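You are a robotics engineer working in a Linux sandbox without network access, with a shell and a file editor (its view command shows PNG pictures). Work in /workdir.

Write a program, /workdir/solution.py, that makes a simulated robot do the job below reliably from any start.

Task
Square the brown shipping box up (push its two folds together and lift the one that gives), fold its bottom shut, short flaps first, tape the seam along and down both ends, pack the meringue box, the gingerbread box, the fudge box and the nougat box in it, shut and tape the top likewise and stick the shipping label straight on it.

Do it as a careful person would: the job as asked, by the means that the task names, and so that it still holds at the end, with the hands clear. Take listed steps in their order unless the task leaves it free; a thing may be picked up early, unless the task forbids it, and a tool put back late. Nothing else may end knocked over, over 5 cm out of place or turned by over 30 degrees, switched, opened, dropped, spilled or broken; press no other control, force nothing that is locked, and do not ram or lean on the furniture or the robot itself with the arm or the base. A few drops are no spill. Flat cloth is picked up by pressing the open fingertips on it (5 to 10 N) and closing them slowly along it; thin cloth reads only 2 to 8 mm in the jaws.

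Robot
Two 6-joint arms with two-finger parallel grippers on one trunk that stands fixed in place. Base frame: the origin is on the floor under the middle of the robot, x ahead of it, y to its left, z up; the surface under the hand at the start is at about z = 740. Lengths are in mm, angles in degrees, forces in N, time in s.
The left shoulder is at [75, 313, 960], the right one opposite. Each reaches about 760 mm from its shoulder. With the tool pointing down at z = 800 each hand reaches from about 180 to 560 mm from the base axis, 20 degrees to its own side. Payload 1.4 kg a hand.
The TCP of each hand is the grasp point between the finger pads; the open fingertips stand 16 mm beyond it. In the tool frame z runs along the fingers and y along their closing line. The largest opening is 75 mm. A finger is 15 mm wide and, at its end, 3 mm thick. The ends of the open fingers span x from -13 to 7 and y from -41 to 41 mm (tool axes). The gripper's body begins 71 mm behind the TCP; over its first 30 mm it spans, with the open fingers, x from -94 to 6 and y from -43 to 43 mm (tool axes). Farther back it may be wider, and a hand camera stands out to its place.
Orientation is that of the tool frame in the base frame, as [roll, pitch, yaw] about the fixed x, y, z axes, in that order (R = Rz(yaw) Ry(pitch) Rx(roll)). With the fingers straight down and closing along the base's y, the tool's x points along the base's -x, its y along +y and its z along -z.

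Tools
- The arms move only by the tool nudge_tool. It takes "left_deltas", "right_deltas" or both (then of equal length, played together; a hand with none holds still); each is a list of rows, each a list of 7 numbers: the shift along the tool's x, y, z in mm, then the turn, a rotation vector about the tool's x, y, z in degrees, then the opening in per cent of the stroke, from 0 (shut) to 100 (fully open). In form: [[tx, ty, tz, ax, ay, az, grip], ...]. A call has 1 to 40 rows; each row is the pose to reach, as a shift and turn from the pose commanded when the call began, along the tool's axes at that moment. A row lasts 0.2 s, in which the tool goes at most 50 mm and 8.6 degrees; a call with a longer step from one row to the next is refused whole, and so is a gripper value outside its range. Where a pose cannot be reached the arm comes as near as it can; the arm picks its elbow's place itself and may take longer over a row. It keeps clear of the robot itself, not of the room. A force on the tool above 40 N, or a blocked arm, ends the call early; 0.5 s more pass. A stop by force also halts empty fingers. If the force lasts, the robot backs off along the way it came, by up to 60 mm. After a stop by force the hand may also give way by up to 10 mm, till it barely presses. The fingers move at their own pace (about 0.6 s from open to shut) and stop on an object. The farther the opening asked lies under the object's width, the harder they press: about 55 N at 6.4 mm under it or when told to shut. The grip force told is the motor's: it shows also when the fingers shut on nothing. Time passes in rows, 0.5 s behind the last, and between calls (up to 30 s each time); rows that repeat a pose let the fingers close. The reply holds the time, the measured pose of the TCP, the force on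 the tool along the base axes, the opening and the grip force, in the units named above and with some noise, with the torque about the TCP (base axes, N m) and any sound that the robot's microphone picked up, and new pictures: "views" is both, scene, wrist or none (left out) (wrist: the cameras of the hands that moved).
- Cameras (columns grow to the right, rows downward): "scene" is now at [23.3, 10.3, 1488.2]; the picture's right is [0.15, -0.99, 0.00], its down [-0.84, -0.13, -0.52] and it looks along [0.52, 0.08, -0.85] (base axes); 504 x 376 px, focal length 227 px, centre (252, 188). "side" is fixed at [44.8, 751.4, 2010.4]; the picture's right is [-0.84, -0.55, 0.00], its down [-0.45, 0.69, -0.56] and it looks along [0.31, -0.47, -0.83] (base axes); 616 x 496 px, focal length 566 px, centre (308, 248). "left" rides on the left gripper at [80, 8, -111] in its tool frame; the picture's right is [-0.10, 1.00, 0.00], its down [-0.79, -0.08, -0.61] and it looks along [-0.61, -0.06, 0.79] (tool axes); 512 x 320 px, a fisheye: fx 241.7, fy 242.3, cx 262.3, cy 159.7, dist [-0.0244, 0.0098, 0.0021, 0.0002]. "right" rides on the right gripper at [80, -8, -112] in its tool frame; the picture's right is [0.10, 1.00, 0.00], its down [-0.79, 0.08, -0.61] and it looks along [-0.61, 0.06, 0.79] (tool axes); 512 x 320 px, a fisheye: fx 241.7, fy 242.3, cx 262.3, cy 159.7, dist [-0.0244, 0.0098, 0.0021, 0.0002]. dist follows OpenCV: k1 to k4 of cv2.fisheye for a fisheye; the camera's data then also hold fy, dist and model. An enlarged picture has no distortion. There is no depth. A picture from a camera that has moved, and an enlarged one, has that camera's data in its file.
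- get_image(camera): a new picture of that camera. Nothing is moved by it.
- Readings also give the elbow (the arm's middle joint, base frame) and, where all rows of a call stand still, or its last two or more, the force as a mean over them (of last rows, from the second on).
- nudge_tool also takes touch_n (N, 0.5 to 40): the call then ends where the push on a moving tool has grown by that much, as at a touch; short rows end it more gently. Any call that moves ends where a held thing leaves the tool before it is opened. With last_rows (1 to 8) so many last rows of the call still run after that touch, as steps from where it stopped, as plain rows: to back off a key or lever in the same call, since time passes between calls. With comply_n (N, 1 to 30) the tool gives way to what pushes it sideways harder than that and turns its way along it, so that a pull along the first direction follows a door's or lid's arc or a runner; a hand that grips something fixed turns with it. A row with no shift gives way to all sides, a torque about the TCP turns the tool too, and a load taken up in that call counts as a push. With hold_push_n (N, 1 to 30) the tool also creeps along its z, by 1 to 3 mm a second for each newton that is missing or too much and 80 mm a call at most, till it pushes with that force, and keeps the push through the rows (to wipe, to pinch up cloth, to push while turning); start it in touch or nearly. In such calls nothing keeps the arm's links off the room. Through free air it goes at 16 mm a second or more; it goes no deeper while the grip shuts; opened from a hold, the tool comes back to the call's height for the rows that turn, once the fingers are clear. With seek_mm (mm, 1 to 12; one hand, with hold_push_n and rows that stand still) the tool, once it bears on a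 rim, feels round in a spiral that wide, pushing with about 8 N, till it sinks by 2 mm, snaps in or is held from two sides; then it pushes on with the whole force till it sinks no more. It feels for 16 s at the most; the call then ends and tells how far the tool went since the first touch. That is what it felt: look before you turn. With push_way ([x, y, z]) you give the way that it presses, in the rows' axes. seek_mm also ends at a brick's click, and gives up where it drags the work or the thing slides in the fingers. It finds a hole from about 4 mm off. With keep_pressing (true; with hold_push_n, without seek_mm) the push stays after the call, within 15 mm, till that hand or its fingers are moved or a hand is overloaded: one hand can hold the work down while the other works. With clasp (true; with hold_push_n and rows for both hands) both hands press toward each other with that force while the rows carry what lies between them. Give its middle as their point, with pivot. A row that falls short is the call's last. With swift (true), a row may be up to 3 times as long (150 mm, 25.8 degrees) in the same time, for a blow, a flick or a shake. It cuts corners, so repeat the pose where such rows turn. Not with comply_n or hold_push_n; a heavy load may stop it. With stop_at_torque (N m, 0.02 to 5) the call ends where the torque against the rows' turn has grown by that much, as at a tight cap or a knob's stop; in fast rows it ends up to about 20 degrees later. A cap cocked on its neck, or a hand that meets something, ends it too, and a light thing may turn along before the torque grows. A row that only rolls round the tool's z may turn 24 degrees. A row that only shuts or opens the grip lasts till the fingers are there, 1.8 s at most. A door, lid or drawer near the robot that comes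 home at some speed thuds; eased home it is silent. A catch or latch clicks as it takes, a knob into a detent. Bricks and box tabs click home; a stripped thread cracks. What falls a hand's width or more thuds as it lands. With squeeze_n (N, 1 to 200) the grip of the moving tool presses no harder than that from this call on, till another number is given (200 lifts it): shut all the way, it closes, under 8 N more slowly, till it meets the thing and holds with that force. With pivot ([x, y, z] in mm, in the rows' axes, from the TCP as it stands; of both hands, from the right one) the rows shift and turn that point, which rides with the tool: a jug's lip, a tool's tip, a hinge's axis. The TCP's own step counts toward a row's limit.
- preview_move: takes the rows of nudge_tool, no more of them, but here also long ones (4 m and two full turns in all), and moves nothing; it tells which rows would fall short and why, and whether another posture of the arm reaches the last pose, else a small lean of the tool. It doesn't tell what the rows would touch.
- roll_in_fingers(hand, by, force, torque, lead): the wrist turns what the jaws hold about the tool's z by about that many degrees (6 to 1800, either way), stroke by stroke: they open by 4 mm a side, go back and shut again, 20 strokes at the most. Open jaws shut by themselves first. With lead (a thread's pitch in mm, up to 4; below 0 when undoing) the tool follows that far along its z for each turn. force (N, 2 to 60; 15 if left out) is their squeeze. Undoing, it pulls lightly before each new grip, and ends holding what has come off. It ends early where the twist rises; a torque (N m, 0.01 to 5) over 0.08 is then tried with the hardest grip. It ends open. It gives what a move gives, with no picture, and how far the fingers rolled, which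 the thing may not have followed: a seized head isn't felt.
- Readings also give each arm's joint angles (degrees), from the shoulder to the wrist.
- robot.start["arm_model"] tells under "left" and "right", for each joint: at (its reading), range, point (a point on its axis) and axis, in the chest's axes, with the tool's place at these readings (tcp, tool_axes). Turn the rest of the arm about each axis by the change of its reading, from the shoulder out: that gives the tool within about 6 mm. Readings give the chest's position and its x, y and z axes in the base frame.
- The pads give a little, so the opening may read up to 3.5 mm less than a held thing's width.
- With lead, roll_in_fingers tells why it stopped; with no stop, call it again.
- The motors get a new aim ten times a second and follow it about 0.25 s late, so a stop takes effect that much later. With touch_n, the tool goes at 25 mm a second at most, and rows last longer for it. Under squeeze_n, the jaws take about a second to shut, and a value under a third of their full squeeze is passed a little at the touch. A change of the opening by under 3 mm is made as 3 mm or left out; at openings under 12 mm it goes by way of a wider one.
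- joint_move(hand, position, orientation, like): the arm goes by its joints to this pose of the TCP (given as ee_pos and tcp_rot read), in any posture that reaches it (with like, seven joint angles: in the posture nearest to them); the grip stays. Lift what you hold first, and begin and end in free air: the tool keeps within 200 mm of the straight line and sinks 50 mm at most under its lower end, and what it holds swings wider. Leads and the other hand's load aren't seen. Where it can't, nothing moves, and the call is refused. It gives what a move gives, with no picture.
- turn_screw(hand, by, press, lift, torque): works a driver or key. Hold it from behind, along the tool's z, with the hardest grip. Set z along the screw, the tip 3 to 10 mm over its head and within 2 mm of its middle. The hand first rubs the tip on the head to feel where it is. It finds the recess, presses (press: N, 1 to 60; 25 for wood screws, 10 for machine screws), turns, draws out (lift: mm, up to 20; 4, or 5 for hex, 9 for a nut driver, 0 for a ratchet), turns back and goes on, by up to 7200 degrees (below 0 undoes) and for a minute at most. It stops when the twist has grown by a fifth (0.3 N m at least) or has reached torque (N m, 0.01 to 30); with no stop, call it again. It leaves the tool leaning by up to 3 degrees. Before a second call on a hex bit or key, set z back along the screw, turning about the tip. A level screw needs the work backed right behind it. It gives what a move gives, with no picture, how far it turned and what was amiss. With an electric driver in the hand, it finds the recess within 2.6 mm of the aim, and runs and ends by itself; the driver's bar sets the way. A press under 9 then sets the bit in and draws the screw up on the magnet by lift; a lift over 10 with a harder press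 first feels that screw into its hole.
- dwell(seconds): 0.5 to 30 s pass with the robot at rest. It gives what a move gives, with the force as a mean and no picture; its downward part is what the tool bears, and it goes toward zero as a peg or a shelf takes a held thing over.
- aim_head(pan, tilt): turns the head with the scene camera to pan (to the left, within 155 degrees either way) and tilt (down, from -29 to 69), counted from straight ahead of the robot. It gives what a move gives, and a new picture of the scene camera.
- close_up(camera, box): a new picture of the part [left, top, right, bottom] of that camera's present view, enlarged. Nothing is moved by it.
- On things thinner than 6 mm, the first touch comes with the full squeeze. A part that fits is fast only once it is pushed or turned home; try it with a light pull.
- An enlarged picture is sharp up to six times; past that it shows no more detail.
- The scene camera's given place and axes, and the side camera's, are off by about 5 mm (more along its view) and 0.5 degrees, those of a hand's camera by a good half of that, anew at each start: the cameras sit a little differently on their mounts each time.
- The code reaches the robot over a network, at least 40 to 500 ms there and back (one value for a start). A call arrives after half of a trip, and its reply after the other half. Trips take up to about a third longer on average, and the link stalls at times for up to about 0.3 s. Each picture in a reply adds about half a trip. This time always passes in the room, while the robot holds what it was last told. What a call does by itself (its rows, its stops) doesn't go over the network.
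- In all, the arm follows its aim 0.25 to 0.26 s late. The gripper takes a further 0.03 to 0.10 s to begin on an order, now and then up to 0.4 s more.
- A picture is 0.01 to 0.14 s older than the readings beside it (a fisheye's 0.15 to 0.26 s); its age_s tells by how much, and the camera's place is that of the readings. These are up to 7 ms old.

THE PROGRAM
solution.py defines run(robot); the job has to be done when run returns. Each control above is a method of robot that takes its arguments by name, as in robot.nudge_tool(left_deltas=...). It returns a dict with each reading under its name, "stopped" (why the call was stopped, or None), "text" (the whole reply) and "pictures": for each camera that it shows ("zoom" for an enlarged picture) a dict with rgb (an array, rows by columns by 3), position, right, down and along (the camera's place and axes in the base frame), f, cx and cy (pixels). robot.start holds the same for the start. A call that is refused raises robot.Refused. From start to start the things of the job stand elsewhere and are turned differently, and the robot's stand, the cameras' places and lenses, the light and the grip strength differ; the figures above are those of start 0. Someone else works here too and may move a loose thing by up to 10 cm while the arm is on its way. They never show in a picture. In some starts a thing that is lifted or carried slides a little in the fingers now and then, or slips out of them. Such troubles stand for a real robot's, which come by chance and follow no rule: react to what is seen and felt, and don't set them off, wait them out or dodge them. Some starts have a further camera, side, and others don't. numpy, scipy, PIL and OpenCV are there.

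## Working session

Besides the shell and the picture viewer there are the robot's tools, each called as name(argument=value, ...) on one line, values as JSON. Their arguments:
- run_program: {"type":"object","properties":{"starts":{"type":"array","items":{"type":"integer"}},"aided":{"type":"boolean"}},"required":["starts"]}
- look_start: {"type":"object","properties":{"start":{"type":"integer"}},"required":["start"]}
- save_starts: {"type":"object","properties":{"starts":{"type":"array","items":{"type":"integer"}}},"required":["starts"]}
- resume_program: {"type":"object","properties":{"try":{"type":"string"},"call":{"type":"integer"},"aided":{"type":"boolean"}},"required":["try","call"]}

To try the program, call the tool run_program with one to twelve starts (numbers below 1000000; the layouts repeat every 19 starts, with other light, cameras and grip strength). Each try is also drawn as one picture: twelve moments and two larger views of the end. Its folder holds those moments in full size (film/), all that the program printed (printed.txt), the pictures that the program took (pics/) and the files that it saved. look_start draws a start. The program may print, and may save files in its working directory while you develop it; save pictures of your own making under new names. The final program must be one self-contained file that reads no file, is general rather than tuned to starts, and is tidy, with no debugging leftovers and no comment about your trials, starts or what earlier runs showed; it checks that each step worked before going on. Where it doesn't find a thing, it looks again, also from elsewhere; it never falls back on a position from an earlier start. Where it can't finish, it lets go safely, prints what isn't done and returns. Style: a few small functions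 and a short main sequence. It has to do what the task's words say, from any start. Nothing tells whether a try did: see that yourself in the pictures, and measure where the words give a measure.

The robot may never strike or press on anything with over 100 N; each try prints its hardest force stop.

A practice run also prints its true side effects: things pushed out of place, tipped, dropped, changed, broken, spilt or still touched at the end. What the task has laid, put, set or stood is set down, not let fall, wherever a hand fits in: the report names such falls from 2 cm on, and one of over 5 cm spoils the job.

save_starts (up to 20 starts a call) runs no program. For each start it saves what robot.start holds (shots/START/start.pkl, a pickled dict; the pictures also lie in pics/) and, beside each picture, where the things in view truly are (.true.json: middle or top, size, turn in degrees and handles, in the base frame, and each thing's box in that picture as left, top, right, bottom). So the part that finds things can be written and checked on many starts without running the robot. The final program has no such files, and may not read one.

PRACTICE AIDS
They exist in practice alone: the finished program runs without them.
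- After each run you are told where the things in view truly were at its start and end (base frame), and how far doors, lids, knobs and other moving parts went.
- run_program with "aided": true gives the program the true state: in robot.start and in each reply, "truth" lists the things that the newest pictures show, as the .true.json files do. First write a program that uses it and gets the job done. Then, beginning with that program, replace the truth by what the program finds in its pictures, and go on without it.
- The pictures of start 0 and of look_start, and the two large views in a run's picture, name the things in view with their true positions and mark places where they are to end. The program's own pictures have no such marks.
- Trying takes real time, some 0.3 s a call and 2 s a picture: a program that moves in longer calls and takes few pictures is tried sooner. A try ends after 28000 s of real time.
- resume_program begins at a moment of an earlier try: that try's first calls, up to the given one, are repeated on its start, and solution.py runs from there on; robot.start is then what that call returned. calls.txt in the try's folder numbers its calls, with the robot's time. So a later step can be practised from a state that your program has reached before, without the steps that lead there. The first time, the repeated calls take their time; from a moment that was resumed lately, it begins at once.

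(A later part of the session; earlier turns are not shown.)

View /workdir/view/a.png

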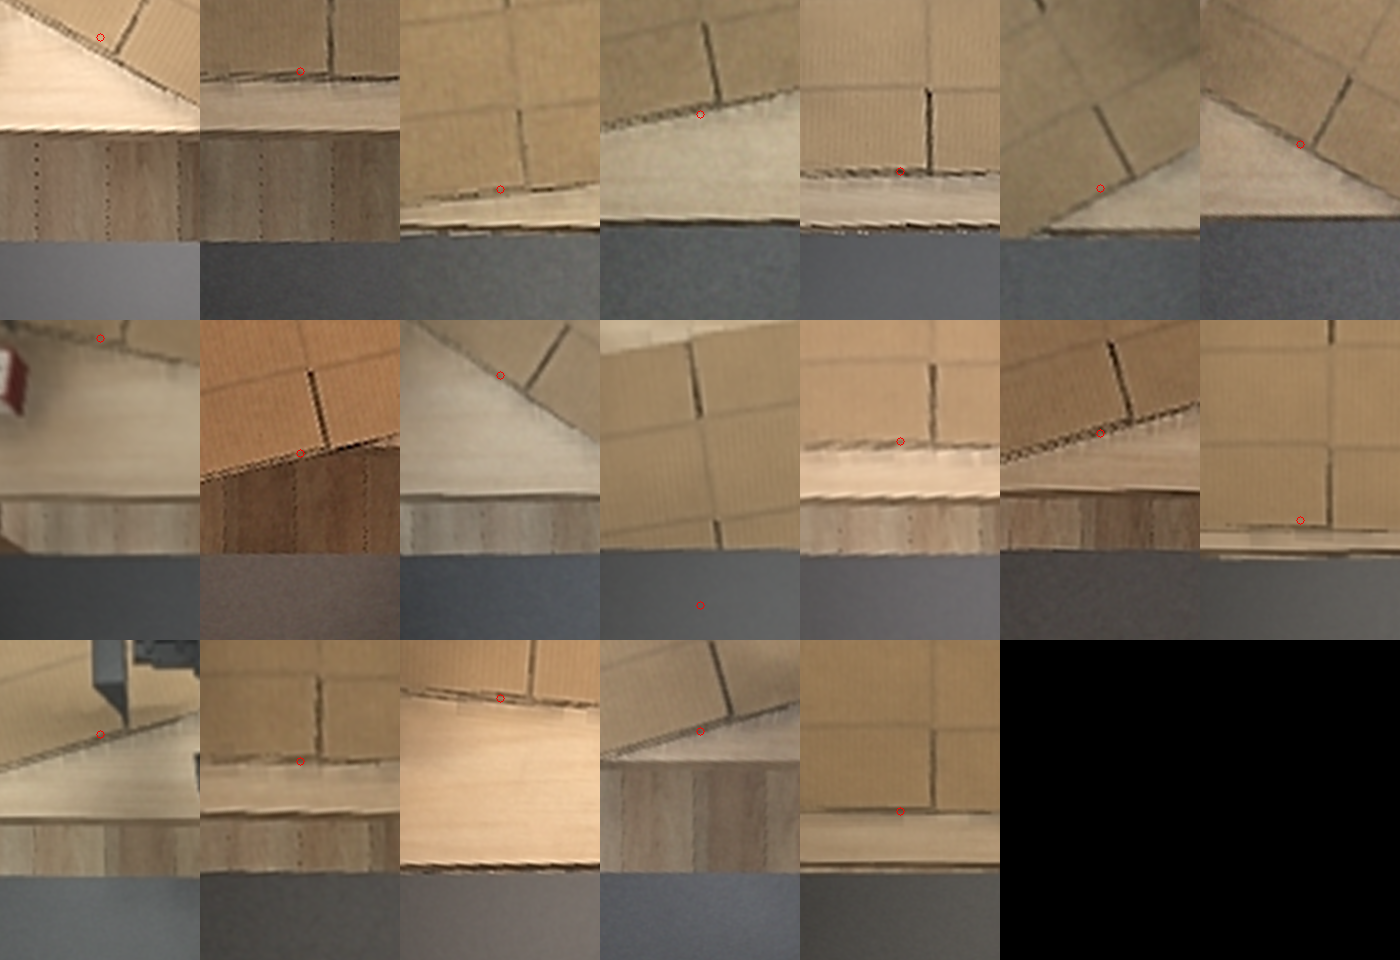

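run_program(starts=[2,7,10,14], aided=true)

```text
start 2: the program ran to its end; ended at 234 s after 121 calls; force stops 0; side effects: none; picture: runs/090_start2/film.png
truly, at the start (base frame, mm): meringue box middle [299.0, 331.0, 761.0], turned 21.0 degrees; brown shipping box inside top [312.0, 129.0, 823.0], turned -83.0 degrees; gingerbread box middle [307.0, 452.0, 757.0], turned -174.0 degrees; fudge box middle [294.0, -393.0, 755.0], turned -6.0 degrees; nougat box middle [421.0, -422.0, 754.0], turned -126.0 degrees; shipping label middle [443.0, 361.0, 815.0], turned -109.0 degrees; label feeder middle [467.0, 353.0, 777.0], turned -109.0 degrees; brown shipping box left wall middle [352.0, 164.0, 748.0], turned to 2.0 degrees (shut 90.0, open 0.0); brown shipping box left top flap middle [439.0, 174.0, 748.0], turned to 0.0 degrees (shut 90.0, open 0.0); brown shipping box left bottom flap middle [266.0, 154.0, 748.0], turned to 0.0 degrees (shut 90.0, open 0.0); red tape gun middle [415.0, -233.0, 769.0], turned -13.0 degrees; short toadstool stem middle [348.0, -620.0, 777.0], turned -90.0 degrees; brown shipping box front top flap middle [447.0, 145.0, 742.0], turned to 0.0 degrees (shut 90.0, open 0.0); brown shipping box front bottom flap middle [265.0, 124.0, 742.0], turned to 0.0 degrees (shut 90.0, open 0.0); chocolate fir middle [448.0, -620.0, 795.0], turned -90.0 degrees; tall toadstool stem middle [398.0, -670.0, 788.0], turned -90.0 degrees
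truly, at the end (base frame, mm): meringue box middle [299.0, 331.0, 761.0], turned 21.0 degrees; brown shipping box inside top [381.0, -8.0, 823.0], turned -91.0 degrees; gingerbread box middle [307.0, 452.0, 757.0], turned -174.0 degrees; fudge box middle [294.0, -393.0, 755.0], turned -6.0 degrees; nougat box middle [421.0, -422.0, 754.0], turned -126.0 degrees; shipping label middle [443.0, 361.0, 815.0], turned -109.0 degrees; short toadstool stem middle [348.0, -620.0, 777.0], turned -90.0 degrees; chocolate fir middle [448.0, -620.0, 795.0], turned -90.0 degrees; tall toadstool stem middle [398.0, -670.0, 788.0], turned -90.0 degrees; label feeder middle [467.0, 353.0, 777.0], turned -109.0 degrees; chocolate fir middle [448.0, -670.0, 795.0], turned -90.0 degrees; short toadstool stem middle [348.0, -720.0, 777.0], turned -90.0 degrees; cake pillar middle [498.0, -620.0, 801.0], turned -90.0 degrees; cake pillar middle [498.0, -670.0, 801.0], turned -90.0 degrees; drying block middle [423.0, -695.0, 754.0], turned -90.0 degrees; chocolate fir middle [448.0, -720.0, 795.0], turned -90.0 degrees
truly, parts that move: brown shipping box left wall turns from 90 (shut) to 0 (open) degrees: 2 at the start, 2 to 135 on the way, 135 at the end; brown shipping box left top flap turns from 90 (shut) to 0 (open) degrees: 0 at the start, 0 to 0 on the way, 0 at the end; brown shipping box left bottom flap turns from 90 (shut) to 0 (open) degrees: 0 at the start, -0.7 to 0.4 on the way, -0.6 at the end; brown shipping box front top flap turns from 90 (shut) to 0 (open) degrees: 0 at the start, 0 to 0.4 on the way, 0.4 at the end; brown shipping box front bottom flap turns from 90 (shut) to 0 (open) degrees: 0 at the start, -0.1 to 0.3 on the way, 0 at the end; brown shipping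 box back wall turns from 90 (shut) to 0 (open) degrees: 178 at the start, 45 to 178 on the way, 86.8 at the end; brown shipping box back top flap turns from 90 (shut) to 0 (open) degrees: 0 at the start, 0 to 0 on the way, 0 at the end; brown shipping box right wall turns from 90 (shut) to 0 (open) degrees: 2 at the start, 2 to 135 on the way, 93.2 at the end

start 7: the program ran to its end; ended at 239 s after 123 calls; force stops 0; side effects: none; picture: runs/090_start7/film.png
truly, at the start (base frame, mm): brown shipping box middle [532.0, 182.0, 742.0], turned -103.0 degrees; meringue box middle [358.0, 310.0, 761.0], turned -98.0 degrees; brown shipping box inside top [488.0, 192.0, 823.0], turned -103.0 degrees; gingerbread box middle [444.0, 474.0, 757.0], turned 68.0 degrees; fudge box middle [325.0, -419.0, 755.0], turned 121.0 degrees; nougat box middle [454.0, -434.0, 754.0], turned 166.0 degrees; shipping label middle [564.0, 388.0, 815.0], turned -98.0 degrees; brown shipping box left bottom flap middle [453.0, 231.0, 748.0], turned to 0.0 degrees (shut 90.0, open 0.0); brown shipping box front bottom flap middle [442.0, 202.0, 742.0], turned to 0.0 degrees (shut 90.0, open 0.0); short toadstool stem middle [398.0, -620.0, 777.0], turned -90.0 degrees; brown shipping box back bottom flap middle [408.0, 46.0, 751.0], turned to 0.0 degrees (shut 90.0, open 0.0); brown shipping box left wall middle [538.0, 212.0, 748.0], turned to 2.0 degrees (shut 90.0, open 0.0); brown shipping box right bottom flap middle [405.0, 16.0, 745.0], turned to -0.0 degrees (shut 90.0, open 0.0); chocolate fir middle [498.0, -620.0, 795.0], turned -90.0 degrees; tall toadstool stem middle [448.0, -670.0, 788.0], turned -90.0 degrees; brown shipping box back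 wall middle [497.0, 26.0, 751.0], turned to 178.0 degrees (shut 90.0, open 0.0)
truly, at the end (base frame, mm): brown shipping box middle [491.0, 0.0, 742.0], turned -99.0 degrees; meringue box middle [358.0, 310.0, 761.0], turned -98.0 degrees; brown shipping box inside top [447.0, 7.0, 823.0], turned -99.0 degrees; gingerbread box middle [444.0, 474.0, 757.0], turned 68.0 degrees; fudge box middle [325.0, -419.0, 755.0], turned 121.0 degrees; nougat box middle [454.0, -434.0, 754.0], turned 166.0 degrees; shipping label middle [564.0, 388.0, 815.0], turned -98.0 degrees; short toadstool stem middle [398.0, -620.0, 777.0], turned -90.0 degrees; tall toadstool stem middle [448.0, -670.0, 788.0], turned -90.0 degrees; chocolate fir middle [498.0, -620.0, 795.0], turned -90.0 degrees; short toadstool stem middle [398.0, -720.0, 777.0], turned -90.0 degrees; chocolate fir middle [498.0, -670.0, 795.0], turned -90.0 degrees; cake pillar middle [548.0, -620.0, 801.0], turned -90.0 degrees; drying block middle [473.0, -695.0, 754.0], turned -90.0 degrees; chocolate fir middle [498.0, -720.0, 795.0], turned -90.0 degrees; cake pillar middle [548.0, -670.0, 801.0], turned -90.0 degrees
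truly, parts that move: brown shipping box left bottom flap turns from 90 (shut) to 0 (open) degrees: 0 at the start, 0 to 0.9 on the way, 0.9 at the end; brown shipping box front bottom flap turns from 90 (shut) to 0 (open) degrees: 0 at the start, -0.1 to 0.2 on the way, 0.2 at the end; brown shipping box back bottom flap turns from 90 (shut) to 0 (open) degrees: 0 at the start, 0 to 0 on the way, 0 at the end; brown shipping box left wall turns from 90 (shut) to 0 (open) degrees: 2 at the start, 2 to 135 on the way, 94.1 at the end; brown shipping box right bottom flap turns from 90 (shut) to 0 (open) degrees: -0 at the start, -0 to 0.9 on the way, 0.7 at the end; brown shipping box back wall turns from 90 (shut) to 0 (open) degrees: 178 at the start, 45 to 178 on the way, 85.9 at the end; brown shipping box back top flap turns from 90 (shut) to 0 (open) degrees: 0 at the start, 0 to 0 on the way, 0 at the end; brown shipping box right wall turns from 90 (shut) to 0 (open) degrees: 2 at the start, 2 to 135 on the way, 94.1 at the end
Stopped, because the box doesn't stay square. Not done: square the box up

start 10: the program crashed; ended at 6 s after 6 calls; force stops 0; side effects: none; picture: runs/090_start10/film.png
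truly, at the start (base frame, mm): brown shipping box middle [259.0, 146.0, 742.0], turned -82.0 degrees; meringue box middle [219.0, 356.0, 761.0], turned -93.0 degrees; brown shipping box inside top [215.0, 139.0, 823.0], turned -82.0 degrees; gingerbread box middle [304.0, 461.0, 757.0], turned 7.0 degrees; fudge box middle [320.0, -429.0, 755.0], turned 58.0 degrees; nougat box middle [214.0, -408.0, 754.0], turned -58.0 degrees; shipping label middle [483.0, 347.0, 815.0], turned -99.0 degrees; brown shipping box left top flap middle [341.0, 189.0, 748.0], turned to 0.0 degrees (shut 90.0, open 0.0); brown shipping box left wall middle [254.0, 176.0, 748.0], turned to 2.0 degrees (shut 90.0, open 0.0); brown shipping box front top flap middle [349.0, 159.0, 742.0], turned to 0.0 degrees (shut 90.0, open 0.0); red tape gun middle [432.0, -269.0, 769.0], turned -4.0 degrees; brown shipping box left bottom flap middle [168.0, 163.0, 748.0], turned to 0.0 degrees (shut 90.0, open 0.0); brown shipping box front bottom flap middle [169.0, 132.0, 742.0], turned to 0.0 degrees (shut 90.0, open 0.0); label feeder middle [508.0, 343.0, 777.0], turned -99.0 degrees; short toadstool stem middle [298.0, -620.0, 777.0], turned -90.0 degrees; chocolate fir middle [398.0, -620.0, 795.0], turned -90.0 degrees
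truly, at the end (base frame, mm): brown shipping box middle [259.0, 146.0, 742.0], turned -82.0 degrees; meringue box middle [219.0, 356.0, 761.0], turned -93.0 degrees; brown shipping box inside top [215.0, 139.0, 823.0], turned -82.0 degrees; gingerbread box middle [304.0, 461.0, 757.0], turned 7.0 degrees; fudge box middle [320.0, -429.0, 755.0], turned 58.0 degrees; nougat box middle [214.0, -408.0, 754.0], turned -58.0 degrees; shipping label middle [483.0, 347.0, 815.0], turned -99.0 degrees; short toadstool stem middle [298.0, -620.0, 777.0], turned -90.0 degrees; chocolate fir middle [398.0, -620.0, 795.0], turned -90.0 degrees; tall toadstool stem middle [348.0, -670.0, 788.0], turned -90.0 degrees; cake pillar middle [448.0, -620.0, 801.0], turned -90.0 degrees; chocolate fir middle [398.0, -670.0, 795.0], turned -90.0 degrees; short toadstool stem middle [298.0, -720.0, 777.0], turned -90.0 degrees; cake pillar middle [448.0, -670.0, 801.0], turned -90.0 degrees; chocolate fir middle [398.0, -720.0, 795.0], turned -90.0 degrees; drying block middle [373.0, -695.0, 754.0], turned -90.0 degrees
truly, parts that move: brown shipping box left top flap turns from 90 (shut) to 0 (open) degrees: 0 at the start, 0 to 0 on the way, 0 at the end; brown shipping box left wall turns from 90 (shut) to 0 (open) degrees: 2 at the start, 2 to 2 on the way, 2 at the end; brown shipping box front top flap turns from 90 (shut) to 0 (open) degrees: 0 at the start, 0 to 0 on the way, 0 at the end; brown shipping box left bottom flap turns from 90 (shut) to 0 (open) degrees: 0 at the start, 0 to 0 on the way, 0 at the end; brown shipping box front bottom flap turns from 90 (shut) to 0 (open) degrees: 0 at the start, 0 to 0 on the way, 0 at the end
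Traceback (most recent call last):
  File "solution.py", line 1786, in run
    _run(robot)
    ~~~~^^^^^^^
  File "solution.py", line 1713, in run
    attempt(rig, Rig.withdraw)
    ~~~~~~~^^^^^^^^^^^^^^^^^^^
  File "solution.py", line 1762, in attempt
    r=_attempt(g,step,*a)
  File "solution.py", line 1700, in attempt
    step(rig, *arguments)
    ~~~~^^^^^^^^^^^^^^^^^
  File "solution.py", line 1775, in withdraw
    def withdraw(g): dev(g,'miss!');_withdraw(g)
                     ~~~^^^^^^^^^^^
  File "solution.py", line 1737, in dev
    if P is None: P=g.places[BOX][:3,3]*(1,1,0)+(0,0,850)
                    ~~~~~~~~^^^^^
KeyError: 'shipping box'

start 14: the program ran to its end; ended at 341 s after 186 calls; force stops 0; side effects: none; picture: runs/090_start14/film.png
truly, at the start (base frame, mm): brown shipping box middle [443.0, 66.0, 742.0], turned -73.0 degrees; meringue box middle [365.0, 276.0, 761.0], turned 91.0 degrees; brown shipping box inside top [400.0, 54.0, 823.0], turned -73.0 degrees; gingerbread box middle [338.0, 400.0, 757.0], turned 29.0 degrees; fudge box middle [324.0, -403.0, 755.0], turned 34.0 degrees; nougat box middle [556.0, -466.0, 754.0], turned -89.0 degrees; shipping label middle [528.0, 296.0, 815.0], turned -108.0 degrees; brown shipping box front bottom flap middle [356.0, 40.0, 742.0], turned to 0.0 degrees (shut 90.0, open 0.0); brown shipping box back bottom flap middle [401.0, -113.0, 751.0], turned to 0.0 degrees (shut 90.0, open 0.0); brown shipping box left bottom flap middle [351.0, 70.0, 748.0], turned to 0.0 degrees (shut 90.0, open 0.0); brown shipping box left wall middle [435.0, 95.0, 748.0], turned to 2.0 degrees (shut 90.0, open 0.0); brown shipping box left top flap middle [518.0, 120.0,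 748.0], turned to 0.0 degrees (shut 90.0, open 0.0); brown shipping box back wall middle [489.0, -87.0, 751.0], turned to 178.0 degrees (shut 90.0, open 0.0); label feeder middle [553.0, 288.0, 777.0], turned -108.0 degrees; brown shipping box front top flap middle [531.0, 92.0, 742.0], turned to 0.0 degrees (shut 90.0, open 0.0); red tape gun middle [475.0, -263.0, 769.0], turned 3.0 degrees
truly, at the end (base frame, mm): brown shipping box middle [466.0, 81.0, 742.0], turned -75.0 degrees; meringue box middle [365.0, 276.0, 761.0], turned 91.0 degrees; brown shipping box inside top [423.0, 69.0, 823.0], turned -75.0 degrees; gingerbread box middle [338.0, 400.0, 757.0], turned 29.0 degrees; fudge box middle [324.0, -403.0, 755.0], turned 34.0 degrees; nougat box middle [556.0, -466.0, 754.0], turned -89.0 degrees; shipping label middle [528.0, 297.0, 815.0], turned -108.0 degrees; short toadstool stem middle [398.0, -670.0, 777.0], turned -90.0 degrees; chocolate fir middle [498.0, -670.0, 795.0], turned -90.0 degrees; tall toadstool stem middle [448.0, -720.0, 788.0], turned -90.0 degrees; short toadstool stem middle [398.0, -770.0, 777.0], turned -90.0 degrees; red tape gun middle [469.0, -269.0, 769.0], turned 3.0 degrees; chocolate fir middle [498.0, -720.0, 795.0], turned -90.0 degrees; cake pillar middle [548.0, -670.0, 801.0], turned -90.0 degrees; drying block middle [473.0, -745.0, 754.0], turned -90.0 degrees; cake pillar middle [548.0, -720.0, 801.0], turned -90.0 degrees
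truly, parts that move: brown shipping box front bottom flap turns from 90 (shut) to 0 (open) degrees: 0 at the start, -0.1 to 0.8 on the way, 0.4 at the end; brown shipping box back bottom flap turns from 90 (shut) to 0 (open) degrees: 0 at the start, 0 to 0 on the way, 0 at the end; brown shipping box left bottom flap turns from 90 (shut) to 0 (open) degrees: 0 at the start, -0.1 to 0.4 on the way, -0.1 at the end; brown shipping box left wall turns from 90 (shut) to 0 (open) degrees: 2 at the start, 2 to 36.2 on the way, 7.1 at the end; brown shipping box left top flap turns from 90 (shut) to 0 (open) degrees: 0 at the start, 0 to 0.6 on the way, -0 at the end; brown shipping box back wall turns from 90 (shut) to 0 (open) degrees: 178 at the start, 143.8 to 178 on the way, 172.9 at the end; brown shipping box front top flap turns from 90 (shut) to 0 (open) degrees: 0 at the start, 0 to 1.7 on the way, -0 at the end; brown shipping box back top flap turns from 90 (shut) to 0 (open) degrees: 0 at the start, 0 to 0 on the way, 0 at the end
Stopped, because the box doesn't stay square. Not done: square the box up
```

```bash
cd /workdir; ls; wc -l src/*.py; ls runs | tail -12
```

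```text
__pycache__
cache
exp
l.sh
m.sh
mk.sh
pics
runs
shots
solution.py
src
src_0
start0
tools
view
   93 src/a_geom.py
  117 src/b_vision.py
  504 src/c_robot.py
  108 src/d_a_things.py
  109 src/d_b_box.py
  166 src/e_square.py
   63 src/f_clasp.py
  121 src/g_flaps.py
  103 src/h_gun.py
  118 src/i_tape.py
   75 src/j_pack.py
   83 src/k_label.py
   57 src/m_main.py
 1717 total
088_start1
088_start2
088_start4
088_start7
089_start1
089_start2
089_start4
089_start7
090_start10
090_start14
090_start2
090_start7
```

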